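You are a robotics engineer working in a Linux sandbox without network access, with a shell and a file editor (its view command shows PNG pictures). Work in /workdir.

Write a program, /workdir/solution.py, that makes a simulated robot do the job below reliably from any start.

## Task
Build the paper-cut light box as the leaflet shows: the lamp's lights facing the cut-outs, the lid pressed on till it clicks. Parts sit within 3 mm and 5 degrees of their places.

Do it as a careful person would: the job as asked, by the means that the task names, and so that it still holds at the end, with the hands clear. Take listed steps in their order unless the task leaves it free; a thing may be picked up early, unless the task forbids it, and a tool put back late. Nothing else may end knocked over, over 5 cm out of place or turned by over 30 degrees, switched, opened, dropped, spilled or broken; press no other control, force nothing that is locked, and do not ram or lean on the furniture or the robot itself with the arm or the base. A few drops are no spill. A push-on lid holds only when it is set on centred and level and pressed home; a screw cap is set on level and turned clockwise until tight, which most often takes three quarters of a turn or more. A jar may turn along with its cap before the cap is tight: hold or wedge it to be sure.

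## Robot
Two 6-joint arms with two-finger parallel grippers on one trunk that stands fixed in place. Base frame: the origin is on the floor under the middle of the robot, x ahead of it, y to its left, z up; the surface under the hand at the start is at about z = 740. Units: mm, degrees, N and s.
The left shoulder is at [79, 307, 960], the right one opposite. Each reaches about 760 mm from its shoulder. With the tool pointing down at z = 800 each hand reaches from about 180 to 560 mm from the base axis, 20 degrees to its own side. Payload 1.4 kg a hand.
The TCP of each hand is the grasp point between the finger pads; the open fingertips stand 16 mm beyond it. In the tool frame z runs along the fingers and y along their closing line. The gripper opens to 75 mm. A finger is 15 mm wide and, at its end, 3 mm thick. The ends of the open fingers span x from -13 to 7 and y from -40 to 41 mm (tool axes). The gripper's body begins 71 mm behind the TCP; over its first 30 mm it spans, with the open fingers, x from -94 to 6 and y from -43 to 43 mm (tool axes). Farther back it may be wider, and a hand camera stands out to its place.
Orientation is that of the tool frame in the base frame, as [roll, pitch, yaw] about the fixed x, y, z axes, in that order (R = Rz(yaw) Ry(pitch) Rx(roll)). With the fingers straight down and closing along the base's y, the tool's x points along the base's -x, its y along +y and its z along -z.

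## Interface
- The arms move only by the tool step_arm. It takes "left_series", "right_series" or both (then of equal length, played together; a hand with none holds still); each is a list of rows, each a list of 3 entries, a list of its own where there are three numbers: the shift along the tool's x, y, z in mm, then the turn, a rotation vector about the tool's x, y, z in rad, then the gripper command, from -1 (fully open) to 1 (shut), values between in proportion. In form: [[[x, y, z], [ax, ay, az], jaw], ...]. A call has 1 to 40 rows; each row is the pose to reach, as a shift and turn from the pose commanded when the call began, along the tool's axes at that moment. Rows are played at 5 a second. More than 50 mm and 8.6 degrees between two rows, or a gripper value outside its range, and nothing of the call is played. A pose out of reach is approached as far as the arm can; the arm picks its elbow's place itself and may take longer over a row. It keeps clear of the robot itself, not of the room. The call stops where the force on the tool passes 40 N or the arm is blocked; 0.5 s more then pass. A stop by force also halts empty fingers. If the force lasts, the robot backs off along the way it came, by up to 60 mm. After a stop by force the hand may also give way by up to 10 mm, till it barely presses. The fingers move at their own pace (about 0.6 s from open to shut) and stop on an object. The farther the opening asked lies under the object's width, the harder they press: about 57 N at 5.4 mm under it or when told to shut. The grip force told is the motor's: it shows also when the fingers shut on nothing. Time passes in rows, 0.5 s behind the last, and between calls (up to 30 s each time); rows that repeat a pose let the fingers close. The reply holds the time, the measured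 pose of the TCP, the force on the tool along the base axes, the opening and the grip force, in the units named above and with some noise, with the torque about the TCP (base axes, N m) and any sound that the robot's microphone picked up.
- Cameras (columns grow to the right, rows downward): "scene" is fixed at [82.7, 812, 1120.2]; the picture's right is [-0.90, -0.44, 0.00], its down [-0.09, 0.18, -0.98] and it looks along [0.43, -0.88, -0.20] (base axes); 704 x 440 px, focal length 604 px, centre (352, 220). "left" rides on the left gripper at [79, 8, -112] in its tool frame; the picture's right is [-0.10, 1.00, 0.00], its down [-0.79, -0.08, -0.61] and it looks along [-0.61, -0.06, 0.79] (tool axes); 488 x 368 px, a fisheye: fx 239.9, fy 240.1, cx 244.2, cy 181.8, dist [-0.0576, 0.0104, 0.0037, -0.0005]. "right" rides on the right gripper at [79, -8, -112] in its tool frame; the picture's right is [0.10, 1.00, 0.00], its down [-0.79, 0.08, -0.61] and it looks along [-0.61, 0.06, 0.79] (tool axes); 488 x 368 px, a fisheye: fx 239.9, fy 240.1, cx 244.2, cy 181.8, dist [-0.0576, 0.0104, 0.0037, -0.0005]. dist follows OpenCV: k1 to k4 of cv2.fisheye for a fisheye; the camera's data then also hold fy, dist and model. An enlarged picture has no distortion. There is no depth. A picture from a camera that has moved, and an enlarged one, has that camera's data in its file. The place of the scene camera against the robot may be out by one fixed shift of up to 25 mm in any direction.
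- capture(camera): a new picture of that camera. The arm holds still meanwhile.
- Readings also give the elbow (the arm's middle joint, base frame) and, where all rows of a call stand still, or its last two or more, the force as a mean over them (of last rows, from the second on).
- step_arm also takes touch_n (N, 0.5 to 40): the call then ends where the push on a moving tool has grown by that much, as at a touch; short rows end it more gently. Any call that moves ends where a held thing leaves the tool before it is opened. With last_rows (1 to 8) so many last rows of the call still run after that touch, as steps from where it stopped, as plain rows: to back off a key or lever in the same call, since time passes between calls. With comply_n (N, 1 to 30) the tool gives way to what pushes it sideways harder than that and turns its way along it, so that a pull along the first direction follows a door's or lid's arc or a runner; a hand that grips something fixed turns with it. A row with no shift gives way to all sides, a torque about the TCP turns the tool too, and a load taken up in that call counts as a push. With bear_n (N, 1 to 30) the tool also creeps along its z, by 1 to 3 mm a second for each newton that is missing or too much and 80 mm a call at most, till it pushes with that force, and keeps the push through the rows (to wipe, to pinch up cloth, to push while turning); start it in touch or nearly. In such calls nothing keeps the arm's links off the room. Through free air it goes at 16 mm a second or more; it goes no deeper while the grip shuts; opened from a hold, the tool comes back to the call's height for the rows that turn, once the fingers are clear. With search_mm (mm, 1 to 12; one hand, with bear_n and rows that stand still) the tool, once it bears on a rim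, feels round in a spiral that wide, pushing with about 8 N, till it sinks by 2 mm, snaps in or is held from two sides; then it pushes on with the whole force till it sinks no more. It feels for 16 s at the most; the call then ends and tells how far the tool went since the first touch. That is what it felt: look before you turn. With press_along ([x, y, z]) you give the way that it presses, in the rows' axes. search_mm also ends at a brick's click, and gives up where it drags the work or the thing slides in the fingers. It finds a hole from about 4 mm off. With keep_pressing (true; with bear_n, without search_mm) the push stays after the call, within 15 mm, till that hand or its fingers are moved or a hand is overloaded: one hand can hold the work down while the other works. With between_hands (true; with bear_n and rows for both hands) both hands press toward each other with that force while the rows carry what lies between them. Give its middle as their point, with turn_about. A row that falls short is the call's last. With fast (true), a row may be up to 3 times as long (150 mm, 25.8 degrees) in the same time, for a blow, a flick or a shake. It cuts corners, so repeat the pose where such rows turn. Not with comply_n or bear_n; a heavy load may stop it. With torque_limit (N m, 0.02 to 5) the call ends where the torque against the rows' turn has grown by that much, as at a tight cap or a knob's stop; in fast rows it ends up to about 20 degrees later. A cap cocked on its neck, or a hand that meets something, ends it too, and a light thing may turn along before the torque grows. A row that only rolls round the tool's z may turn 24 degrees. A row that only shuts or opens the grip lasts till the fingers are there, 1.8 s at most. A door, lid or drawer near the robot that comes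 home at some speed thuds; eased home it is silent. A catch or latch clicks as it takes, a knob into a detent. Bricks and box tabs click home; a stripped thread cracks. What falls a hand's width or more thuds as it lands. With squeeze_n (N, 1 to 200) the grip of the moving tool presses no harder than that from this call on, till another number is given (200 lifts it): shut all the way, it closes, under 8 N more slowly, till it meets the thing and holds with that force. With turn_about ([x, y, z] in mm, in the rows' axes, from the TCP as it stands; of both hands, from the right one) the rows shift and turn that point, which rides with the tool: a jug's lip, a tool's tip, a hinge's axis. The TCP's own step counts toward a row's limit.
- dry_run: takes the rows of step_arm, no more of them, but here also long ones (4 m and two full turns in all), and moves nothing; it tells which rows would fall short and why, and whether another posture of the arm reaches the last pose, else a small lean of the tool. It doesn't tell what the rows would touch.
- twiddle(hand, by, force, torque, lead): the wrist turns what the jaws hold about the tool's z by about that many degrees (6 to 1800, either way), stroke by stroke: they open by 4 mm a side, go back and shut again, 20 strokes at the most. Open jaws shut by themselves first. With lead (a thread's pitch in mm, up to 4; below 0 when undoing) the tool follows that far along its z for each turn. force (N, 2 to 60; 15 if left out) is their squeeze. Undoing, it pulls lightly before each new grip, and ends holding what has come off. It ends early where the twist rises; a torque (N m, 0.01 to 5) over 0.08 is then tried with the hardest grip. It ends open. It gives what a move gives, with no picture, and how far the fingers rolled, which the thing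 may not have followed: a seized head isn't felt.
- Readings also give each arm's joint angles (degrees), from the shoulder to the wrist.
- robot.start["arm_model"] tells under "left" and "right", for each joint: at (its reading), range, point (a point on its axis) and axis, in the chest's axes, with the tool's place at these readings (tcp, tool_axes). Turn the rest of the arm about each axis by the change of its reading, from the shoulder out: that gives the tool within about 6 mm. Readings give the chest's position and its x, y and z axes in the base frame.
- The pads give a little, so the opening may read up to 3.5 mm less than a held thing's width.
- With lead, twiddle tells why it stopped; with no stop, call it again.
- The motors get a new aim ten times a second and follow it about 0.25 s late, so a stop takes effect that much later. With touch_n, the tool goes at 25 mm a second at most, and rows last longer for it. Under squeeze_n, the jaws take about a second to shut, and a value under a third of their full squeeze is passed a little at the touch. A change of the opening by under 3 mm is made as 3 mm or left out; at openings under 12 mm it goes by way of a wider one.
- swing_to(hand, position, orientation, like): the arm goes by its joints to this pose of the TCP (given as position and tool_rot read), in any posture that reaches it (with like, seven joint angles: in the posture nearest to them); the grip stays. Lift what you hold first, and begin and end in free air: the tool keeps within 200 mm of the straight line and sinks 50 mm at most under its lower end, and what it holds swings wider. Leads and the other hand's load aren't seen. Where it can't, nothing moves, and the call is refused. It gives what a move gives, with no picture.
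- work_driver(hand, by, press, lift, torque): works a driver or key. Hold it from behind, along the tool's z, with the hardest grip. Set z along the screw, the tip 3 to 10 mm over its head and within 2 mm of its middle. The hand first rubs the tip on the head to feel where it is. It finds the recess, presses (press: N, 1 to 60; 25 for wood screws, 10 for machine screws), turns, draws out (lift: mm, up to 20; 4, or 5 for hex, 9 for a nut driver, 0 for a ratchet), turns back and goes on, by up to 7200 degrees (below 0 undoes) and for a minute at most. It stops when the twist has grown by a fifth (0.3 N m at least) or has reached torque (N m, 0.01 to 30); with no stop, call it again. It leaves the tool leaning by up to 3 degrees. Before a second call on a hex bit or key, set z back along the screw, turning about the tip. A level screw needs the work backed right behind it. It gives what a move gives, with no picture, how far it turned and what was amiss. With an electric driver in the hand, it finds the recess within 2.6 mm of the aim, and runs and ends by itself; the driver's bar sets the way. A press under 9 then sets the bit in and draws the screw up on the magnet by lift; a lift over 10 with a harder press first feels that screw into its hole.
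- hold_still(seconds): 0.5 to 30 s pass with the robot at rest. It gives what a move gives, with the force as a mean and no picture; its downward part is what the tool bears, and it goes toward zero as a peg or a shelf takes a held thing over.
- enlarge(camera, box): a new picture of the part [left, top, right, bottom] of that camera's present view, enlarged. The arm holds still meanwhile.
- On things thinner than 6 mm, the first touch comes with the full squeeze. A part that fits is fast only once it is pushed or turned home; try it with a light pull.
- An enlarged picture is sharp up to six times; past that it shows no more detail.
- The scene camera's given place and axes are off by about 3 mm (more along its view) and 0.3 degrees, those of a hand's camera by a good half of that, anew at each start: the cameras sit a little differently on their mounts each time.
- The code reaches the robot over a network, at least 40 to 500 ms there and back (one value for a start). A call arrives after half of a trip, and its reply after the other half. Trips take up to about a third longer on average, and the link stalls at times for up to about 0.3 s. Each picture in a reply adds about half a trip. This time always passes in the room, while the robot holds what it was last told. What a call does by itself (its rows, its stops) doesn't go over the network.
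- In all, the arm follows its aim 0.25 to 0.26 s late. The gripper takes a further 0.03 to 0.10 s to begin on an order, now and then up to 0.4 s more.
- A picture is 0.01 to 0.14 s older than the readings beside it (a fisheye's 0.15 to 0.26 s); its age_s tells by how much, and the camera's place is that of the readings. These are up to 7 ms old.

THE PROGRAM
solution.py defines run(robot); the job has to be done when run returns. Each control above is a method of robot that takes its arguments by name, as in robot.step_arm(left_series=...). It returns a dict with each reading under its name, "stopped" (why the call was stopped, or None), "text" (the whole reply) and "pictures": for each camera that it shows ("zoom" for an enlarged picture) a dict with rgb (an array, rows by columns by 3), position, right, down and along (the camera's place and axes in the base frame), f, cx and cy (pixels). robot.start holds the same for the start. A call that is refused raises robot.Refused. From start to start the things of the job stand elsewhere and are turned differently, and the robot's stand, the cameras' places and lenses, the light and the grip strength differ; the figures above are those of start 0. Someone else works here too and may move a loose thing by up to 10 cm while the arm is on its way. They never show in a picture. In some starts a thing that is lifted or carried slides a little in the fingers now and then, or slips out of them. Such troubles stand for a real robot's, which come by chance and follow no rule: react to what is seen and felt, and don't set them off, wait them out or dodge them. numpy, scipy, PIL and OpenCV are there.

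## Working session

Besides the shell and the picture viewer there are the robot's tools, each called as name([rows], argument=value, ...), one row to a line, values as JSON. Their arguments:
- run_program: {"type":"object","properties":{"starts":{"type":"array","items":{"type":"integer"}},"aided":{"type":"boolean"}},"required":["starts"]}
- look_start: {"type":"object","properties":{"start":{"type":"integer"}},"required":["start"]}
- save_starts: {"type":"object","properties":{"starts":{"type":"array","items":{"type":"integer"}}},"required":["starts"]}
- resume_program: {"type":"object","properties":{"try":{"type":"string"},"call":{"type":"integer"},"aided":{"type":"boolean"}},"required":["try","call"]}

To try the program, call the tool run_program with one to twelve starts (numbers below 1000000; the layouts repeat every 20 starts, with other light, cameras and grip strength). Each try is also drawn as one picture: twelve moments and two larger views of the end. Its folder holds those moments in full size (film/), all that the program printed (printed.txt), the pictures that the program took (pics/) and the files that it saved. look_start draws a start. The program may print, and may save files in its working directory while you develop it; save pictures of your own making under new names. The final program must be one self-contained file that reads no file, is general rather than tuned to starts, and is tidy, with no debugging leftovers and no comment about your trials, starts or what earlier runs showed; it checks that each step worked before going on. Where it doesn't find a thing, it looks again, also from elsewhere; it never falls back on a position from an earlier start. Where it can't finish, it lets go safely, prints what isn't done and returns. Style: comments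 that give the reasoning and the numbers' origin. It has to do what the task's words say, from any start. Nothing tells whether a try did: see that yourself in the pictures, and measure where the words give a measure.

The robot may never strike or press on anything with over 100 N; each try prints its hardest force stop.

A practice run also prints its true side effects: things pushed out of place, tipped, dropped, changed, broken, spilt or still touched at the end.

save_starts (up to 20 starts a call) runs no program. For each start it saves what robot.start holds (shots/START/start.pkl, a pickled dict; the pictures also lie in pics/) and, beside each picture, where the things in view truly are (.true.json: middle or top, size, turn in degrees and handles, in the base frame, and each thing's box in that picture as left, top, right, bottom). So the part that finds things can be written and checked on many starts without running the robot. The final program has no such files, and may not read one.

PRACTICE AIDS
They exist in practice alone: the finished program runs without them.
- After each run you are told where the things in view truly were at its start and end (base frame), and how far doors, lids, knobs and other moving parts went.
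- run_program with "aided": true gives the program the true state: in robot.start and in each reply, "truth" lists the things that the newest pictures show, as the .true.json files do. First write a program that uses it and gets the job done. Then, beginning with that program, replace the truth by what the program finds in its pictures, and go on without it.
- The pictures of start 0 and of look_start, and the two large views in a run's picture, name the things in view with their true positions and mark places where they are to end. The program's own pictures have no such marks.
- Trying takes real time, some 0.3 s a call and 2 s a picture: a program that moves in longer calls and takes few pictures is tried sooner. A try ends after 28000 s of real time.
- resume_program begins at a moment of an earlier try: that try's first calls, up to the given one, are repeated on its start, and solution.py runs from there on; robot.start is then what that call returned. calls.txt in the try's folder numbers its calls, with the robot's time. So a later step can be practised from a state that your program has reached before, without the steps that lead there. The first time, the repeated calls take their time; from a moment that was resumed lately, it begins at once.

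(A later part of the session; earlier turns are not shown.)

run_program(starts=[100,101,103,104,106,107,110,114,115,116,117,119])

```text
start 100: the program ran to its end; ended at 108 s after 43 calls; force stops 0; side effects: none; picture: runs/017_start100/film.png
truly, at the start (base frame, mm): snowman cut-out middle [490.0, -300.0, 798.0], turned -90.0 degrees; fir tree cut-out middle [380.0, 150.0, 798.0], turned -90.0 degrees; village cut-out middle [380.0, -300.0, 798.0], turned -90.0 degrees; mountain cut-out middle [570.0, 150.0, 798.0], turned -90.0 degrees; night sky cut-out middle [475.0, 150.0, 798.0], turned -90.0 degrees; battery lamp panel middle [585.0, -300.0, 797.0], turned -90.0 degrees; light box lid middle [384.0, -117.0, 767.0], turned 53.0 degrees; light box board middle [470.0, -75.0, 753.0], turned -90.0 degrees; light box frame middle [530.0, -75.0, 806.0], turned -90.0 degrees
truly, at the end (base frame, mm): snowman cut-out middle [451.0, -299.0, 798.0], turned -90.0 degrees; fir tree cut-out middle [340.0, 150.0, 798.0], turned -90.0 degrees; village cut-out middle [341.0, -300.0, 798.0], turned -90.0 degrees; mountain cut-out middle [530.0, 151.0, 798.0], turned -90.0 degrees; night sky cut-out middle [435.0, 151.0, 798.0], turned -90.0 degrees; battery lamp panel middle [546.0, -299.0, 797.0], turned -90.0 degrees; light box lid middle [345.0, -117.0, 767.0], turned 53.0 degrees; light box board middle [431.0, -74.0, 753.0], turned -90.0 degrees; light box frame middle [491.0, -74.0, 806.0], turned -90.0 degrees; light box leaflet middle [759.0, 36.0, 873.0], turned -96.0 degrees
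 -0.8  0.1] anc [624, 596]
    mat lid True [-85.9 -43.4   0.    0.   -0.  -37.4]
board [470.6  -82.35 746.98   0.01  -0.02  -2.28] [('snowman', array([  20., -225.])), ('fir tree', array([-90., 225.])), ('village', array([ -90., -225.])), ('mountain', array([100., 225.])), ('night sky', array([  5., 225.]))]
== slide to 420 c8
   [2 c11] l brd 0.83 frm 0.59 [60.4 -0.7  0.1] anc [289]
    settle 0.2->0.2 in 0 
    search frame 0.24
   [3 c13] l brd 0.69 frm 0.24 [60.4 -0.7  0.1] anc [246]
    settle 1.5->0.2 in 1 
    search frame 0.00
   [4 c16] l brd 0.83 frm 0.00 [60.4 -0.7  0.1] anc [211]
    settle 0.3->0.3 in 0 
  grip left 0 -> 22.4 c17
   [5 c20] r brd 0.78 frm 0.89 [60.4 -0.6  0.1] anc [317]
    settle 1.7->0.5 in 3 
    search frame 0.32
   [6 c25] r brd 0.78 frm 0.32 [60.4 -0.6  0.1] anc [209]
    settle 1.2->0.7 in 1 
    search frame 0.00
   [7 c28] r brd 0.82 frm 0.00 [60.4 -0.6  0.1] anc [170]
    settle 0.6->0.6 in 0 
  grip right 0 -> 22.4 c29
  board moved [-40.77  -0.17   0.     0.     0.     0.19]
  grip left 58.8 -> 58.4 c38
  grip right 58.8 -> 58.4 c40
   [8 c43] lr brd 0.85 frm 0.97 [60.2  0.1  0.1] anc [315, 286]
board [429.32 -84.24 746.68   0.06   0.06  -2.13]
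== snowman t=168 c43 right th 40.0 cam top tcp [ -0.  -30.3 103.3]
  no route right
  no route left
Traceback (most recent call last):
  File "solution.py", line 6, in run
    try: j.build()
         ~~~~~~~^^
  File "/workdir/lightbox.py", line 1501, in build
    self.fit(part)
    ~~~~~~~~^^^^^^
  File "/workdir/lightbox.py", line 1477, in fit
    self.take(part)
    ~~~~~~~~~^^^^^^
  File "/workdir/lightbox.py", line 1344, in take
    if self.close_in(arm, part, grip, {part: STANDING if part is self.lid else IN_HOLDER}):
       ~~~~~~~~~~~~~^^^^^^^^^^^^^^^^^^^^^^^^^^^^^^^^^^^^^^^^^^^^^^^^^^^^^^^^^^^^^^^^^^^^^^
  File "/workdir/dev.py", line 46, in f
    r=g(*a,**k)
  File "/workdir/lightbox.py", line 1289, in close_in
    self.go(arm, part.pose @ raised(grip, APPROACH))
    ~~~~~~~^^^^^^^^^^^^^^^^^^^^^^^^^^^^^^^^^^^^^^^^^
  File "/workdir/lightbox.py", line 959, in go
    self.travel(arm, np.clip(arm.joints_at(T), LOWEST, HIGHEST))
    ~~~~~~~~~~~^^^^^^^^^^^^^^^^^^^^^^^^^^^^^^^^^^^^^^^^^^^^^^^^^
  File "/workdir/lightbox.py", line 950, in travel
    self.park(other)
    ~~~~~~~~~^^^^^^^
  File "/workdir/lightbox.py", line 967, in park
    raise Trouble(f'the {arm.name} arm cannot draw back')
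lightbox.Trouble: the left arm cannot draw back

time 179.336106300354 calls 43

start 101: the program ran to its end; ended at 367 s after 126 calls; force stops 0; side effects: glow white is still touched; picture: runs/017_start101/film.png
truly, at the start (base frame, mm): snowman cut-out middle [440.0, -250.0, 798.0], turned -90.0 degrees; fir tree cut-out middle [330.0, 200.0, 798.0], turned -90.0 degrees; village cut-out middle [330.0, -250.0, 798.0], turned -90.0 degrees; mountain cut-out middle [520.0, 200.0, 798.0], turned -90.0 degrees; night sky cut-out middle [425.0, 200.0, 798.0], turned -90.0 degrees; battery lamp panel middle [535.0, -250.0, 797.0], turned -90.0 degrees; light box lid middle [320.0, -85.0, 767.0], turned -161.0 degrees; light box frame middle [480.0, -25.0, 806.0], turned -90.0 degrees; light box board middle [420.0, -25.0, 753.0], turned -90.0 degrees
truly, at the end (base frame, mm): snowman cut-out middle [439.0, -19.0, 929.0], turned -91.0 degrees; fir tree cut-out middle [330.0, 200.0, 798.0], turned -90.0 degrees; village cut-out middle [330.0, -250.0, 798.0], turned -90.0 degrees; mountain cut-out middle [520.0, 200.0, 798.0], turned -90.0 degrees; night sky cut-out middle [425.0, 200.0, 798.0], turned -90.0 degrees; battery lamp panel middle [535.0, -250.0, 797.0], turned -90.0 degrees; light box lid middle [320.0, -85.0, 767.0], turned -161.0 degrees; light box frame middle [475.0, -20.0, 869.0], turned -91.0 degrees; light box board middle [420.0, -25.0, 753.0], turned -90.0 degrees; light box leaflet middle [729.0, -93.0, 873.0], turned -79.0 degrees
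74 frm 0.71 [60.2 -1.4  0. ] anc [787, 796] part 0.48/417 seat [  4.4  -0.6 119.    0.1   0.6  -0. ] th 35.0 cam low tcp [ -6.1   5.  100.3] n [1.1 2.2] w 1.1
    settle 4.2->1.8 in 8 [[0.0, -0.1, 0.1, -0.2, -0.1, -0.1], [0.5, 1.4, 0.9, 0.9, 0.8, 0.6]]
    search snowman 0.48
   [11 c94] lr brd 0.75 frm 0.72 [60.2 -1.4 -0. ] anc [777, 787] part 0.49/420 seat [  2.8   1.6 120.9   0.1   0.5   0.2] th 35.1 cam low tcp [ -6.2   4.7 100.5] n [1.2 2.2] w 1.1
  dip [  0.5  -0.3 100.6  -1.1   2.5   0.1] c96
    search snowman 0.49
   [12 c99] lr brd 0.78 frm 0.71 [59.9 -2.1 -0.4] anc [453, 438] part 0.49/158 seat [ 2.5 -1.3 76.1  1.3  0.  -0. ] th 33.9 cam low tcp [ -6.5   6.8 102.5] n [1.5 2.3] w 1.1
   [13 c102] lr brd 0.68 frm 0.58 [58.9 -2.3 -0.8] anc [409, 364] part 0.57/131 seat [ 0.3 -0.9 44.8  0.2  0.1 -1.5] th 34.5 cam low tcp [ -6.8   3.4 102.4] n [2.1 2.6] w 1.1
  FAIL slide_down
    search frame 0.22
    mat frame False [59.4  0.3 -0.   0.  -0.  -0.5]
    search snowman 0.46
   [14 c109] lr brd 0.62 frm 0.22 [59.2  3.4 -0.7] anc [311, 465] part 0.47/461 seat [-11.4 -10.6 120.9  -2.    2.3   0.7] th 33.9 cam low tcp [ -5.9   3.7 108.8] n [1.5 2.5] w 1.1
    search frame 0.18
    mat frame False [60.1  3.2 -0.   0.  -0.  -1.2]
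   [15 c115] lr brd 0.60 frm 0.19 [61.1  0.4 -1.5] anc [291, 419] part 0.49/409 seat [ -8.3  -5.7 128.   -1.3   2.1   0.1] th 34.6 cam low tcp [ -6.2   7.  105.6] n [1.8 2.6] w 1.1
    search frame 0.20
    mat frame False [60.1 -0.6 -0.   0.  -0.  -1.2]
    search snowman 0.47
   [16 c121] lr brd 0.62 frm 0.23 [58.2  1.1 -0.5] anc [260, 434] part 0.48/417 seat [ -2.8  -5.  129.8  -1.    0.8  -1.3] th 35.4 cam low tcp [ -6.2   7.4 102.6] n [1.9 2.6] w 1.1
    search frame 0.21
    mat frame False [58.4  1.5 -0.   0.  -0.  -0.4]
    search snowman 0.48
   [17 c126] lr brd 0.63 frm 0.24 [56.9 -1.3  0.4] anc [425, 441] part 0.49/481 seat [ -1.3   1.8 130.   -1.    0.9  -2.5] th 35.4 cam low tcp [ -6.    1.  103.8] n [1.6 2.5] w 1.1
Traceback (most recent call last):
  File "solution.py", line 6, in run
    try: j.build()
         ~~~~~~~^^
  File "/workdir/lightbox.py", line 1501, in build
    self.fit(part)
    ~~~~~~~~^^^^^^
  File "/workdir/lightbox.py", line 1480, in fit
    self.bring_over(part)
    ~~~~~~~~~~~~~~~^^^^^^
  File "/workdir/lightbox.py", line 1403, in bring_over
    raise Trouble(f'the {part.name} is not seen over the frame')
lightbox.Trouble: the snowman is not seen over the frame

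time 641.7903742790222 calls 126

start 103: the program ran to its end; ended at 133 s after 49 calls; force stops 0; side effects: none; picture: runs/017_start103/film.png
truly, at the start (base frame, mm): snowman cut-out middle [540.0, -150.0, 798.0], turned -90.0 degrees; fir tree cut-out middle [430.0, 300.0, 798.0], turned -90.0 degrees; village cut-out middle [430.0, -150.0, 798.0], turned -90.0 degrees; mountain cut-out middle [620.0, 300.0, 798.0], turned -90.0 degrees; night sky cut-out middle [525.0, 300.0, 798.0], turned -90.0 degrees; battery lamp panel middle [635.0, -150.0, 797.0], turned -90.0 degrees; light box lid middle [450.0, 84.0, 767.0], turned 75.0 degrees
truly, at the end (base frame, mm): snowman cut-out middle [442.0, -149.0, 798.0], turned -90.0 degrees; fir tree cut-out middle [335.0, 301.0, 798.0], turned -90.0 degrees; village cut-out middle [332.0, -149.0, 798.0], turned -90.0 degrees; mountain cut-out middle [525.0, 300.0, 798.0], turned -90.0 degrees; night sky cut-out middle [430.0, 301.0, 798.0], turned -90.0 degrees; battery lamp panel middle [537.0, -150.0, 797.0], turned -90.0 degrees; light box lid middle [354.0, 85.0, 767.0], turned 75.0 degrees; light box board middle [424.0, 76.0, 753.0], turned -90.0 degrees; light box frame middle [484.0, 75.0, 806.0], turned -90.0 degrees
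 [-69.6   9.1   0.    0.   -0.  -14.4]
board [524.29  75.68 747.08  -0.05  -0.04  -0.22] [('snowman', array([  20., -225.])), ('fir tree', array([-90., 225.])), ('village', array([ -90., -225.])), ('mountain', array([100., 225.])), ('night sky', array([  5., 225.]))]
== slide to 420 c8
    search frame 0.35
   [2 c11] l brd 0.68 frm 0.35 [61.  -0.7  0.2] anc [210]
    settle 1.6->0.8 in 1 
    search frame 0.09
   [3 c14] l brd 0.62 frm 0.09 [61.  -0.7  0.2] anc [179]
    settle 0.8->0.8 in 0 
    search frame 0.00
   [4 c16] l brd 0.60 frm 0.00 [61.  -0.7  0.2] anc [160]
    settle 0.7->0.7 in 0 
  grip left 0 -> 22.4 c17
   [5 c20] r brd 0.69 frm 0.83 [61.  -0.7  0.2] anc [193]
    settle 0.9->0.9 in 0 
    search frame 0.26
   [6 c22] r brd 0.54 frm 0.26 [61.  -0.7  0.2] anc [139]
    settle 2.3->0.3 in 2 
    search frame 0.00
    search board 0.48
   [7 c26] r brd 0.62 frm 0.00 [61.  -0.7  0.2] anc [117]
    settle 2.0->0.9 in 2 
  grip right 0 -> 22.9 c29
  board moved [-97.03   0.49   0.     0.     0.    -0.31]
  grip left 58.8 -> 58.7 c44
  grip right 58.8 -> 59.0 c46
   [8 c49] lr brd 0.64 frm 0.89 [61.   0.1  0.1] anc [220, 237]
board [431.75  74.02 746.55   0.09  -0.11  -0.8 ]
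== snowman t=294 c49 right th 68.0 cam low tcp [ 0.  -4.8 97. ]
  no route right
  no route left
Traceback (most recent call last):
  File "solution.py", line 6, in run
    try: j.build()
         ~~~~~~~^^
  File "/workdir/lightbox.py", line 1501, in build
    self.fit(part)
    ~~~~~~~~^^^^^^
  File "/workdir/lightbox.py", line 1477, in fit
    self.take(part)
    ~~~~~~~~~^^^^^^
  File "/workdir/lightbox.py", line 1344, in take
    if self.close_in(arm, part, grip, {part: STANDING if part is self.lid else IN_HOLDER}):
       ~~~~~~~~~~~~~^^^^^^^^^^^^^^^^^^^^^^^^^^^^^^^^^^^^^^^^^^^^^^^^^^^^^^^^^^^^^^^^^^^^^^
  File "/workdir/dev.py", line 46, in f
    r=g(*a,**k)
  File "/workdir/lightbox.py", line 1289, in close_in
    self.go(arm, part.pose @ raised(grip, APPROACH))
    ~~~~~~~^^^^^^^^^^^^^^^^^^^^^^^^^^^^^^^^^^^^^^^^^
  File "/workdir/lightbox.py", line 959, in go
    self.travel(arm, np.clip(arm.joints_at(T), LOWEST, HIGHEST))
    ~~~~~~~~~~~^^^^^^^^^^^^^^^^^^^^^^^^^^^^^^^^^^^^^^^^^^^^^^^^^
  File "/workdir/lightbox.py", line 950, in travel
    self.park(other)
    ~~~~~~~~~^^^^^^^
  File "/workdir/lightbox.py", line 967, in park
    raise Trouble(f'the {arm.name} arm cannot draw back')
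lightbox.Trouble: the left arm cannot draw back

time 304.55308651924133 calls 49

start 104: the program ran to its end; ended at 109 s after 40 calls; force stops 0; side effects: none; picture: runs/017_start104/film.png
truly, at the start (base frame, mm): snowman cut-out middle [490.0, -150.0, 798.0], turned -90.0 degrees; fir tree cut-out middle [380.0, 300.0, 798.0], turned -90.0 degrees; village cut-out middle [380.0, -150.0, 798.0], turned -90.0 degrees; mountain cut-out middle [570.0, 300.0, 798.0], turned -90.0 degrees; night sky cut-out middle [475.0, 300.0, 798.0], turned -90.0 degrees; battery lamp panel middle [585.0, -150.0, 797.0], turned -90.0 degrees; light box lid middle [378.0, 145.0, 767.0], turned -176.0 degrees
truly, at the end (base frame, mm): snowman cut-out middle [451.0, -150.0, 798.0], turned -90.0 degrees; fir tree cut-out middle [344.0, 301.0, 798.0], turned -90.0 degrees; village cut-out middle [341.0, -149.0, 798.0], turned -90.0 degrees; mountain cut-out middle [533.0, 299.0, 798.0], turned -90.0 degrees; night sky cut-out middle [438.0, 300.0, 798.0], turned -90.0 degrees; battery lamp panel middle [546.0, -151.0, 797.0], turned -90.0 degrees; light box lid middle [341.0, 146.0, 767.0], turned -177.0 degrees; light box board middle [432.0, 75.0, 753.0], turned -90.0 degrees; light box frame middle [492.0, 75.0, 806.0], turned -90.0 degrees; light box leaflet middle [743.0, 200.0, 873.0], turned -89.0 degrees
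 20., -225.])), ('fir tree', array([-90., 225.])), ('village', array([ -90., -225.])), ('mountain', array([100., 225.])), ('night sky', array([  5., 225.]))]
== slide to 420 c8
    search frame 0.13
    search board 0.46
   [2 c11] l brd 0.75 frm 0.77 [60.9 -1.  -0.1] anc [310]
    settle 0.3->0.3 in 0 
    search frame 0.29
   [3 c13] l brd 0.70 frm 0.29 [60.9 -1.  -0.1] anc [205]
    settle 0.6->0.6 in 0 
    search frame 0.00
   [4 c15] l brd 0.79 frm 0.00 [60.9 -1.  -0.1] anc [161]
    settle 0.4->0.4 in 0 
  grip left 0 -> 22.3 c16
    search board 0.44
   [5 c19] r brd 0.45 frm 0.67 [60.9 -1.1 -0.1] anc [149]
    settle 0.7->0.7 in 0 
    search frame 0.36
   [6 c21] r brd 0.53 frm 0.36 [60.9 -1.2 -0.1] anc [126]
    settle 1.1->0.7 in 1 
    search frame 0.00
    search board 0.26
   [7 c24] r brd 0.72 frm 0.00 [60.9 -1.2 -0.1] anc [159]
    settle 4.9->1.6 in 3 [[0.1, -0.3, -0.1, 0.1, -0.0, 0.1], [0.5, 1.0, 0.9, 1.0, 0.9, 0.8]]
  grip right 0 -> 22.7 c28
  board moved [-38.31  -0.36   0.     0.     0.    -0.52]
  grip left 58.8 -> 58.4 c35
  grip right 58.8 -> 58.8 c37
   [8 c40] lr brd 0.72 frm 0.96 [60.9 -0.4 -0.1] anc [271, 267]
board [417.05  80.38 745.86  -0.05   0.23   0.85]
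== snowman t=236 c40 right th 68.0 cam low tcp [ 0.  -4.8 97. ]
  no route right
  no route left
Traceback (most recent call last):
  File "solution.py", line 6, in run
    try: j.build()
         ~~~~~~~^^
  File "/workdir/lightbox.py", line 1501, in build
    self.fit(part)
    ~~~~~~~~^^^^^^
  File "/workdir/lightbox.py", line 1477, in fit
    self.take(part)
    ~~~~~~~~~^^^^^^
  File "/workdir/lightbox.py", line 1344, in take
    if self.close_in(arm, part, grip, {part: STANDING if part is self.lid else IN_HOLDER}):
       ~~~~~~~~~~~~~^^^^^^^^^^^^^^^^^^^^^^^^^^^^^^^^^^^^^^^^^^^^^^^^^^^^^^^^^^^^^^^^^^^^^^
  File "/workdir/dev.py", line 46, in f
    r=g(*a,**k)
  File "/workdir/lightbox.py", line 1289, in close_in
    self.go(arm, part.pose @ raised(grip, APPROACH))
    ~~~~~~~^^^^^^^^^^^^^^^^^^^^^^^^^^^^^^^^^^^^^^^^^
  File "/workdir/lightbox.py", line 959, in go
    self.travel(arm, np.clip(arm.joints_at(T), LOWEST, HIGHEST))
    ~~~~~~~~~~~^^^^^^^^^^^^^^^^^^^^^^^^^^^^^^^^^^^^^^^^^^^^^^^^^
  File "/workdir/lightbox.py", line 950, in travel
    self.park(other)
    ~~~~~~~~~^^^^^^^
  File "/workdir/lightbox.py", line 967, in park
    raise Trouble(f'the {arm.name} arm cannot draw back')
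lightbox.Trouble: the left arm cannot draw back

time 244.3584270477295 calls 40

start 106: the program ran to its end; ended at 131 s after 49 calls; force stops 0; side effects: none; picture: runs/017_start106/film.png
truly, at the start (base frame, mm): snowman cut-out middle [540.0, -200.0, 798.0], turned -90.0 degrees; fir tree cut-out middle [430.0, 250.0, 798.0], turned -90.0 degrees; village cut-out middle [430.0, -200.0, 798.0], turned -90.0 degrees; mountain cut-out middle [620.0, 250.0, 798.0], turned -90.0 degrees; night sky cut-out middle [525.0, 250.0, 798.0], turned -90.0 degrees; battery lamp panel middle [635.0, -200.0, 797.0], turned -90.0 degrees; light box lid middle [440.0, 25.0, 767.0], turned -90.0 degrees
truly, at the end (base frame, mm): snowman cut-out middle [437.0, -199.0, 798.0], turned -90.0 degrees; fir tree cut-out middle [327.0, 251.0, 798.0], turned -90.0 degrees; village cut-out middle [327.0, -199.0, 798.0], turned -90.0 degrees; mountain cut-out middle [517.0, 251.0, 798.0], turned -90.0 degrees; night sky cut-out middle [422.0, 251.0, 798.0], turned -90.0 degrees; battery lamp panel middle [532.0, -199.0, 797.0], turned -90.0 degrees; light box lid middle [337.0, 26.0, 767.0], turned -90.0 degrees; light box board middle [417.0, 26.0, 753.0], turned -90.0 degrees; light box frame middle [477.0, 26.0, 806.0], turned -90.0 degrees

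    mat lid True [-79.6   0.3   0.    0.   -0.   -0. ]
board [530.72  25.   746.97  -0.08  -0.03  -0.21] [('snowman', array([  20., -225.])), ('fir tree', array([-90., 225.])), ('village', array([ -90., -225.])), ('mountain', array([100., 225.])), ('night sky', array([  5., 225.]))]
== slide to 420 c8
   [2 c11] l brd 0.80 frm 0.87 [61.  -0.4  0.1] anc [286]
    settle 1.1->0.9 in 1 
    search frame 0.28
   [3 c14] l brd 0.68 frm 0.28 [61.  -0.4  0.1] anc [225]
    settle 2.0->0.5 in 1 
    search frame 0.00
   [4 c17] l brd 0.77 frm 0.00 [61.  -0.4  0.1] anc [195]
    settle 0.6->0.6 in 0 
  grip left 0 -> 22.5 c18
   [5 c21] r brd 0.68 frm 0.78 [61.  -0.5  0.1] anc [193]
    settle 0.4->0.4 in 0 
    search frame 0.42
    search board 0.49
   [6 c23] r brd 0.61 frm 0.42 [61.  -0.4  0.1] anc [174]
    settle 0.8->0.8 in 0 
    search frame 0.00
   [7 c25] r brd 0.62 frm 0.00 [61.  -0.4  0.1] anc [129]
    settle 1.2->0.9 in 1 
  grip right 0 -> 22.5 c27
  board moved [-103.43    0.55    0.      0.      0.      0.07]
  grip left 58.8 -> 58.6 c44
  grip right 58.8 -> 58.6 c46
   [8 c49] lr brd 0.79 frm 0.98 [61.   0.2  0.1] anc [252, 258]
board [426.35  30.43 746.99   0.05   0.08   0.26]
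== snowman t=289 c49 right th 68.0 cam low tcp [ 0.   5.2 97. ]
  no route right
  no route left
Traceback (most recent call last):
  File "solution.py", line 6, in run
    try: j.build()
         ~~~~~~~^^
  File "/workdir/lightbox.py", line 1501, in build
    self.fit(part)
    ~~~~~~~~^^^^^^
  File "/workdir/lightbox.py", line 1477, in fit
    self.take(part)
    ~~~~~~~~~^^^^^^
  File "/workdir/lightbox.py", line 1344, in take
    if self.close_in(arm, part, grip, {part: STANDING if part is self.lid else IN_HOLDER}):
       ~~~~~~~~~~~~~^^^^^^^^^^^^^^^^^^^^^^^^^^^^^^^^^^^^^^^^^^^^^^^^^^^^^^^^^^^^^^^^^^^^^^
  File "/workdir/dev.py", line 46, in f
    r=g(*a,**k)
  File "/workdir/lightbox.py", line 1289, in close_in
    self.go(arm, part.pose @ raised(grip, APPROACH))
    ~~~~~~~^^^^^^^^^^^^^^^^^^^^^^^^^^^^^^^^^^^^^^^^^
  File "/workdir/lightbox.py", line 959, in go
    self.travel(arm, np.clip(arm.joints_at(T), LOWEST, HIGHEST))
    ~~~~~~~~~~~^^^^^^^^^^^^^^^^^^^^^^^^^^^^^^^^^^^^^^^^^^^^^^^^^
  File "/workdir/lightbox.py", line 950, in travel
    self.park(other)
    ~~~~~~~~~^^^^^^^
  File "/workdir/lightbox.py", line 967, in park
    raise Trouble(f'the {arm.name} arm cannot draw back')
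lightbox.Trouble: the left arm cannot draw back

time 295.0935459136963 calls 49

start 107: the program ran to its end; ended at 913 s after 341 calls; force stops 0; side effects: none; picture: runs/017_start107/film.png
truly, at the start (base frame, mm): snowman cut-out middle [390.0, -150.0, 798.0], turned -90.0 degrees; fir tree cut-out middle [280.0, 300.0, 798.0], turned -90.0 degrees; village cut-out middle [280.0, -150.0, 798.0], turned -90.0 degrees; mountain cut-out middle [470.0, 300.0, 798.0], turned -90.0 degrees; night sky cut-out middle [375.0, 300.0, 798.0], turned -90.0 degrees; battery lamp panel middle [485.0, -150.0, 797.0], turned -90.0 degrees; light box lid middle [269.0, 87.0, 767.0], turned 57.0 degrees; light box frame middle [430.0, 75.0, 806.0], turned -90.0 degrees; light box board middle [370.0, 75.0, 753.0], turned -90.0 degrees; light box leaflet middle [681.0, 79.0, 873.0], turned -101.0 degrees
truly, at the end (base frame, mm): snowman cut-out middle [395.0, 76.0, 806.0], turned -90.0 degrees; fir tree cut-out middle [407.0, 76.0, 806.0], turned -90.0 degrees; village cut-out middle [421.0, 76.0, 806.0], turned -90.0 degrees; mountain cut-out middle [434.0, 76.0, 806.0], turned -90.0 degrees; light box lid middle [430.0, 76.0, 877.0], turned 90.0 degrees
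r brd 0.84 frm 0.83 [59.4  2.  -0.1] anc [1039, 384] part 0.88/147 seat [-0.  -0.2  8.7 -0.  -0.1 -0. ]
== lid t=1055 c279 left th -6.5 cam low tcp [-2.7  2.3 35. ]
   [54 c281] l brd 0.60 frm 0.69 [59.5  2.  -0.1] anc [549] part 0.84/158 at [-101.6   13.8    0.    -0.    -0.   -32.6] th -6.4 cam low tcp [-1.   3.1 71.7] n [-43.2   8.3] w 59.4
    settle 0.5->0.5 in 0 
   [55 c283] l brd 0.69 frm 0.76 [59.6  2.  -0.1] anc [445] part 0.82/154 at [-101.5   14.     0.    -0.    -0.   -32.7] th -6.3 cam low tcp [-3.2  2.9 48.8] n [-43.3   7.6] w 59.4
    settle 1.1->0.7 in 1 
   [56 c286] l brd 0.66 frm 0.76 [59.7  2.  -0.1] anc [323] part 0.88/148 at [-101.3   13.9    0.     0.    -0.   -32.6] th -6.7 cam low tcp [-1.7  2.2 34.4] n [-43.1   8. ] w 59.4
    settle 0.5->0.5 in 0 
  grip left 0 -> 22.9 c287
   [57 c297] lr brd 0.83 frm 0.78 [59.7  0.8 -0.3] anc [467, 600] part 0.78/541 seat [ -3.7   2.2 131.4   0.3   0.5   0.3] th -6.6 cam low tcp [-1.1  2.9 34.4] n [-43.2   8. ] w 22.9
    settle 1.3->0.9 in 3 
   [58 c305] lr brd 0.84 frm 0.81 [60.   0.5 -0.2] anc [536, 564] part 0.77/543 seat [  1.3  -2.4 119.9  -0.6  -0.5  -0.2] th -6.8 cam low tcp [-1.   3.1 34.5] n [-43.2   8. ] w 22.9
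    settle 1.8->0.8 in 7 
   [59 c316] lr brd 0.84 frm 0.81 [59.8  0.6 -0.3] anc [489, 573] part 0.79/540 seat [  1.    0.5 120.5   0.   -0.7  -0.2] th -6.6 cam low tcp [-1.   2.9 34.4] n [-43.3   8. ] w 22.9
    settle 1.4->0.6 in 2 
   [60 c322] lr brd 0.83 frm 0.80 [59.8  0.5 -0.3] anc [520, 551] part 0.80/541 seat [  0.4  -1.1 120.4  -0.3  -0.5  -0.2] th -6.7 cam low tcp [-1.1  2.9 34.4] n [-43.3   8.1] w 22.9
  dip [ -0.7  -1.2 112.9   0.2   0.2  -0.3] c324
   [61 c326] lr brd 0.85 frm 0.77 [59.9  1.1 -0.5] anc [279, 252] part 0.85/263 seat [ -0.6  -0.7 112.8  -0.1   0.3  -0. ] th -6.5 cam low tcp [-1.2  2.8 34.7] n [-43.3   8.1] w 22.9
  press 3 [0.35, -0.23, 2.65] [-0.   0.1  0.1 -0.1 -0.  -0. ]
  press 6 [1.0, -0.51, 6.71] [-0.   0.2  0.1 -0.1 -0.   0. ]
  press 9 [2.53, -1.82, 10.87] [-0.1  0.2  0.2 -0.1 -0.1 -0. ]
  press 12 [3.4, -1.5, 14.5] [-0.   0.2  0.2 -0.1 -0.  -0. ]
  press 15 [1.42, -0.56, 15.89] [-0.   0.3  0.2 -0.1 -0.  -0.1]
   TEXT 332 heard: snap
  press 18 [0.4, 0.54, 18.53] [-0.   0.4  0.4 -0.3 -0.  -0.1]
  press 0 [-0.85, -0.09, 0.76] [-0.  -0.3 -0.  -0.   0.   0.1]
  grip left 54 -> 53.9 c334
   [62 c339] lr brd 0.82 frm 0.78 [59.7  1.1 -0.4] anc [711, 677] part 0.84/566 seat [ -0.3  -0.4 111.2   0.1   0.2  -0.1]
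time 1222.4616191387177 calls 341

start 110: the program ran to its end; ended at 621 s after 280 calls; force stops 0; side effects: none; picture: runs/017_start110/film.png
truly, at the start (base frame, mm): snowman cut-out middle [340.0, -250.0, 798.0], turned -90.0 degrees; fir tree cut-out middle [230.0, 200.0, 798.0], turned -90.0 degrees; village cut-out middle [230.0, -250.0, 798.0], turned -90.0 degrees; mountain cut-out middle [420.0, 200.0, 798.0], turned -90.0 degrees; night sky cut-out middle [325.0, 200.0, 798.0], turned -90.0 degrees; battery lamp panel middle [435.0, -250.0, 797.0], turned -90.0 degrees; light box lid middle [240.0, -25.0, 767.0], turned -90.0 degrees; light box frame middle [380.0, -25.0, 806.0], turned -90.0 degrees; light box board middle [320.0, -25.0, 753.0], turned -90.0 degrees; light box leaflet middle [630.0, -91.0, 873.0], turned -86.0 degrees
truly, at the end (base frame, mm): snowman cut-out middle [345.0, -24.0, 806.0], turned -90.0 degrees; fir tree cut-out middle [358.0, -25.0, 806.0], turned -90.0 degrees; village cut-out middle [371.0, -25.0, 806.0], turned -90.0 degrees; mountain cut-out middle [384.0, -25.0, 806.0], turned -90.0 degrees; night sky cut-out middle [397.0, -25.0, 806.0], turned -90.0 degrees; battery lamp panel middle [435.0, -247.0, 797.0], turned -90.0 degrees; light box lid middle [240.0, -25.0, 767.0], turned -90.0 degrees; light box frame middle [380.0, -25.0, 806.0], turned -90.0 degrees; light box board middle [320.0, -25.0, 753.0], turned -90.0 degrees; light box leaflet middle [630.0, -91.0, 873.0], turned -86.0 degrees
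0.6  -1.5   0.4   0.3] th -60.0 cam low tcp [ 0.9 -7.6 92.3] n [-0.4  0.1] w 1.0
  dip [ -0.8  -0.9 102.9  -0.4   2.2   0.3] c259
   [47 c262] lr brd 0.76 frm 0.80 [60.   0.7 -0.3] anc [275, 587] part 0.73/137 seat [ 0.4 -0.3 76.3  0.1 -0.2 -0.1] th -60.2 cam low tcp [ 1.1 -7.  92.4] n [-0.5  0.1] w 1.0
   [48 c265] lr brd 0.77 frm 0.79 [59.9  0.8 -0.3] anc [141, 591] part 0.59/67 seat [ 1.5  2.2 38.3  1.   0.8  2.2] th -61.4 cam low tcp [ 0.8 -6.8 94.6] n [-0.3  0.1] w 1.0
  grip left 15 -> 15.0 c266
   [49 c271] lr brd 0.77 frm 0.80 [60.   0.6 -0.2] anc [477, 1296] part 0.82/178 seat [-0.3 -0.3  9.1  0.3 -0.2  0.2]
== lamp t=933 c271 right th 36.0 cam low tcp [ 0.   0.6 96.9]
   [50 c274] r brd 0.86 frm 0.73 [60.1  0.6 -0.1] anc [327] part 0.92/79 at [ 115.  -225.3    0.     0.     0.1    0. ] th 35.9 cam low tcp [ -1.1   3.  137. ] n [0.6 0.3] w 51.0
    settle 0.4->0.4 in 0 
   [51 c276] r brd 0.86 frm 0.74 [60.2  0.7 -0.1] anc [338] part 0.85/124 at [ 114.8 -225.1   -0.     0.1    0.3    0.1] th 35.9 cam low tcp [  1.1   0.2 112.2] n [0.4 0.8] w 51.0
    settle 0.7->0.7 in 0 
   [52 c278] r brd 0.84 frm 0.73 [60.2  0.7 -0.1] anc [328] part 0.90/128 at [ 115.  -224.7   -0.     0.1    0.3    0. ] th 35.8 cam low tcp [-0.   0.  97.6] n [-0.2 -0.1] w 51.0
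    settle 0.4->0.4 in 0 
  grip right 0 -> 14.2 c279
   STOPPED 280 stopped in row 11 (right hand): the held thing left the tool; the commanded pose is now the measured one
Traceback (most recent call last):
  File "solution.py", line 6, in run
    try: j.build()
         ~~~~~~~^^
  File "/workdir/lightbox.py", line 1501, in build
    self.fit(part)
    ~~~~~~~~^^^^^^
  File "/workdir/lightbox.py", line 1477, in fit
    self.take(part)
    ~~~~~~~~~^^^^^^
  File "/workdir/lightbox.py", line 1359, in take
    arm.glide(raised(arm.pose, LIFT), step=4, free=False)
    ~~~~~~~~~^^^^^^^^^^^^^^^^^^^^^^^^^^^^^^^^^^^^^^^^^^^^
  File "/workdir/lightbox.py", line 716, in glide
    return self.follow(path, **options)
           ~~~~~~~~~~~^^^^^^^^^^^^^^^^^
  File "/workdir/lightbox.py", line 686, in follow
    reply = self.send(aims + aims[-1:] * 2 + [allowed(at + sag)], **options)
  File "/workdir/lightbox.py", line 666, in send
    reply = self.world.call('step_arm', **{self.name + '_series': series}, **options)
  File "/workdir/lightbox.py", line 821, in call
    raise Dropped(f'the {part.name} slipped out of the fingers')
lightbox.Dropped: the lamp slipped out of the fingers

time 957.9331955909729 calls 280

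start 114: the program ran to its end; ended at 962 s after 356 calls; force stops 0; side effects: none; picture: runs/017_start114/film.png
truly, at the start (base frame, mm): snowman cut-out middle [440.0, -100.0, 798.0], turned -90.0 degrees; fir tree cut-out middle [330.0, 350.0, 798.0], turned -90.0 degrees; village cut-out middle [330.0, -100.0, 798.0], turned -90.0 degrees; mountain cut-out middle [520.0, 350.0, 798.0], turned -90.0 degrees; night sky cut-out middle [425.0, 350.0, 798.0], turned -90.0 degrees; battery lamp panel middle [535.0, -100.0, 797.0], turned -90.0 degrees; light box lid middle [299.0, 163.0, 767.0], turned -83.0 degrees
truly, at the end (base frame, mm): snowman cut-out middle [445.0, 125.0, 806.0], turned -90.0 degrees; fir tree cut-out middle [458.0, 125.0, 806.0], turned -89.0 degrees; village cut-out middle [471.0, 125.0, 806.0], turned -90.0 degrees; light box lid middle [480.0, 125.0, 877.0], turned -90.0 degrees
tcp [  1.1 -24.4  93.7] n [-0.1  0.6] w 13.9
  dip [-0.6 -0.1 99.2 -0.8  1.2  0.6] c297
   [53 c300] lr brd 0.77 frm 0.67 [60.2 -0.9  0.6] anc [329, 164] part 0.70/205 seat [ 0.5  0.4 78.8 -0.2 -0.7  0.4] th 72.7 cam low tcp [  1.2 -25.5  93.6] n [-0.2  0.6] w 13.9
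   [54 c303] lr brd 0.80 frm 0.71 [59.7 -1.   0.9] anc [331, 56] part 0.72/96 seat [ 1.   0.3 38.4  0.2  0.2 -0.6] th 71.9 cam low tcp [  1.  -24.8  95.3] n [-0.2  0.3] w 13.9
  grip right 28 -> 27.9 c304
   [55 c309] lr brd 0.82 frm 0.77 [60.8 -0.2  0.4] anc [909, 342] part 0.74/105 seat [ 0.7 -0.1  8.6  0.2 -0.1 -0.1]
== lid t=1158 c309 left th -5.2 cam low tcp [-3.7  1.4 34.6]
   [56 c311] l brd 0.67 frm 0.64 [60.9 -0.2  0.4] anc [309] part 0.89/154 at [-120.7   38.5   -0.     0.     0.     6.6] th -5.3 cam low tcp [-8.3  6.1 65.7] n [-52.   13.8] w 60.5
    settle 2.2->0.9 in 1 
   [57 c314] l brd 0.67 frm 0.71 [61.  -0.2  0.5] anc [295] part 0.85/151 at [-120.6   38.2   -0.     0.     0.     6.7] th -5.1 cam low tcp [-5.4  0.9 50.2] n [-52.2  13. ] w 60.5
    settle 1.4->0.5 in 1 
   [58 c317] l brd 0.63 frm 0.77 [61.1 -0.2  0.5] anc [284] part 0.82/149 at [-120.6   38.2   -0.    -0.     0.     6.6] th -5.2 cam low tcp [-5.   1.9 35.1] n [-52.   13.8] w 60.5
    settle 0.6->0.6 in 0 
  grip left 0 -> 22.9 c318
   [59 c329] lr brd 0.76 frm 0.66 [60.5  0.6  0.5] anc [466, 492] part 0.75/570 seat [ -3.3  -1.6 133.6  -0.2   0.2  -0.6] th -5.1 cam low tcp [-5.7 -0.1 35.5] n [-52.2  13.7] w 22.9
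    settle 1.4->0.9 in 2 
   [60 c336] lr brd 0.78 frm 0.69 [60.6  1.4  0.4] anc [503, 408] part 0.78/573 seat [  1.2   0.2 120.5   0.3  -0.5   0. ] th -5.2 cam low tcp [-5.6  0.2 35.6] n [-52.2  13.6] w 22.9
  dip [ -0.2   0.5 112.5   0.6   0.5   0. ] c339
   [61 c341] lr brd 0.79 frm 0.65 [60.9  1.2  0.3] anc [226, 188] part 0.77/273 seat [ -1.1  -0.1 112.5   0.3   0.1  -0.2] th -5.1 cam low tcp [-5.5  0.2 35.7] n [-52.3  13.6] w 22.9
  press 3 [-2.82, 0.91, 3.87] [0.1 0.  0.  0.1 0.  0.1]
  press 6 [0.75, -0.13, 8.52] [ 0.1  0.   0.1  0.  -0.   0. ]
  press 9 [0.94, -0.19, 12.12] [ 0.   0.   0.2  0.  -0.1  0. ]
  press 12 [1.17, -0.44, 15.39] [ 0.   0.1  0.2  0.  -0.1  0. ]
   TEXT 346 heard: snap
  press 15 [-2.19, 1.01, 16.59] [ 0.1  0.2  0.1  0.1  0.  -0. ]
  press 0 [-1.97, 1.27, 0.27] [ 0.  -0.1 -0.  -0.2 -0.1  0.1]
  grip left 54 -> 53.9 c348
   [62 c353] lr brd 0.78 frm 0.66 [60.2  0.6  0.2] anc [670, 534] part 0.85/599 seat [ -0.6  -0.4 110.8   0.2  -0.   -0.1]
time 1285.496734380722 calls 356

start 115: the program ran to its end; ended at 168 s after 58 calls; force stops 0; side effects: glow white is still touched; picture: runs/017_start115/film.png
truly, at the start (base frame, mm): snowman cut-out middle [540.0, -300.0, 798.0], turned -90.0 degrees; fir tree cut-out middle [430.0, 150.0, 798.0], turned -90.0 degrees; village cut-out middle [430.0, -300.0, 798.0], turned -90.0 degrees; mountain cut-out middle [620.0, 150.0, 798.0], turned -90.0 degrees; night sky cut-out middle [525.0, 150.0, 798.0], turned -90.0 degrees; battery lamp panel middle [635.0, -300.0, 797.0], turned -90.0 degrees; light box lid middle [410.0, -50.0, 767.0], turned -103.0 degrees; light box board middle [520.0, -75.0, 753.0], turned -90.0 degrees; light box frame middle [580.0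, -75.0, 806.0], turned -90.0 degrees
truly, at the end (base frame, mm): snowman cut-out middle [464.0, -76.0, 932.0], turned -90.0 degrees; fir tree cut-out middle [348.0, 149.0, 798.0], turned -90.0 degrees; village cut-out middle [349.0, -301.0, 798.0], turned -90.0 degrees; mountain cut-out middle [538.0, 149.0, 798.0], turned -90.0 degrees; night sky cut-out middle [443.0, 149.0, 798.0], turned -90.0 degrees; light box lid middle [328.0, -51.0, 767.0], turned -102.0 degrees; light box frame middle [498.0, -76.0, 806.0], turned -90.0 degrees; light box board middle [438.0, -76.0, 753.0], turned -90.0 degrees; light box leaflet middle [826.0, -156.0, 873.0], turned -94.0 degrees
] l brd 0.71 frm 0.20 [60.3 -0.1  0.4] anc [249]
    settle 1.5->0.7 in 2 
    search frame 0.00
   [4 c18] l brd 0.79 frm 0.00 [60.3 -0.1  0.4] anc [214]
    settle 0.7->0.7 in 0 
  grip left 0 -> 22.5 c19
   [5 c22] r brd 0.66 frm 0.78 [60.3 -0.1  0.4] anc [237]
    settle 1.8->0.9 in 1 
    search frame 0.28
   [6 c25] r brd 0.66 frm 0.28 [60.3 -0.   0.4] anc [171]
    settle 0.6->0.6 in 0 
    search frame 0.00
   [7 c27] r brd 0.79 frm 0.00 [60.3 -0.   0.4] anc [133]
    settle 0.5->0.5 in 0 
  grip right 0 -> 22.5 c28
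  board moved [-83.44   0.55   0.     0.     0.     0.23]
  grip left 58.8 -> 58.5 c43
  grip right 58.8 -> 58.5 c45
   [8 c48] lr brd 0.81 frm 0.97 [60.4  0.   0.3] anc [287, 294]
board [426.4  -69.19 748.28  -0.01   0.17   1.7 ]
== snowman t=300 c48 right th 36.0 cam top tcp [ -0.  -19.4  98.9]
   [9 c51] r brd 0.75 frm 0.87 [60.2  0.   0.3] anc [508] part 0.85/116 at [  19.8 -225.    -0.     0.     0.2   -0.1] th 36.4 cam top tcp [  0.4 -19.9 133.6] n [0.  0.4] w 38.5
    settle 0.4->0.4 in 0 
   [10 c53] r brd 0.58 frm 0.89 [60.1  0.1  0.2] anc [502] part 0.84/118 at [  19.6 -225.     0.     0.     0.2   -0.1] th 35.8 cam top tcp [  0.3 -19.7 114. ] n [-0.2 -0.1] w 38.5
    settle 0.9->0.9 in 0 
   [11 c55] r brd 0.67 frm 0.89 [60.   0.1  0.2] anc [508] part 0.82/118 at [  19.5 -224.9    0.     0.     0.1   -0. ] th 35.8 cam top tcp [  0.1 -19.6  97.4] n [ 0.  -0.1] w 38.5
    settle 0.6->0.6 in 0 
  grip right 0 -> 1.0 c56
  no route left
  no route left
  no route left
  no route left
  no route left
  no route left
  no route left
  no route left
  no route left
  no route left
  no route left
  no route left
Traceback (most recent call last):
  File "solution.py", line 6, in run
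    try: j.build()
         ~~~~~~~^^
  File "/workdir/lightbox.py", line 1501, in build
    self.fit(part)
    ~~~~~~~~^^^^^^
  File "/workdir/lightbox.py", line 1480, in fit
    self.bring_over(part)
    ~~~~~~~~~~~~~~~^^^^^^
  File "/workdir/lightbox.py", line 1399, in bring_over
    self.watch(self.other(arm), targets,
    ~~~~~~~~~~^^^^^^^^^^^^^^^^^^^^^^^^^^
  File "/workdir/lightbox.py", line 1005, in watch
    raise Trouble(f'the {arm.name} camera finds no place to look from')
lightbox.Trouble: the left camera finds no place to look from

time 345.9570617675781 calls 58

start 116: the program ran to its end; ended at 165 s after 55 calls; force stops 0; side effects: glow white is still touched; picture: runs/017_start116/film.png
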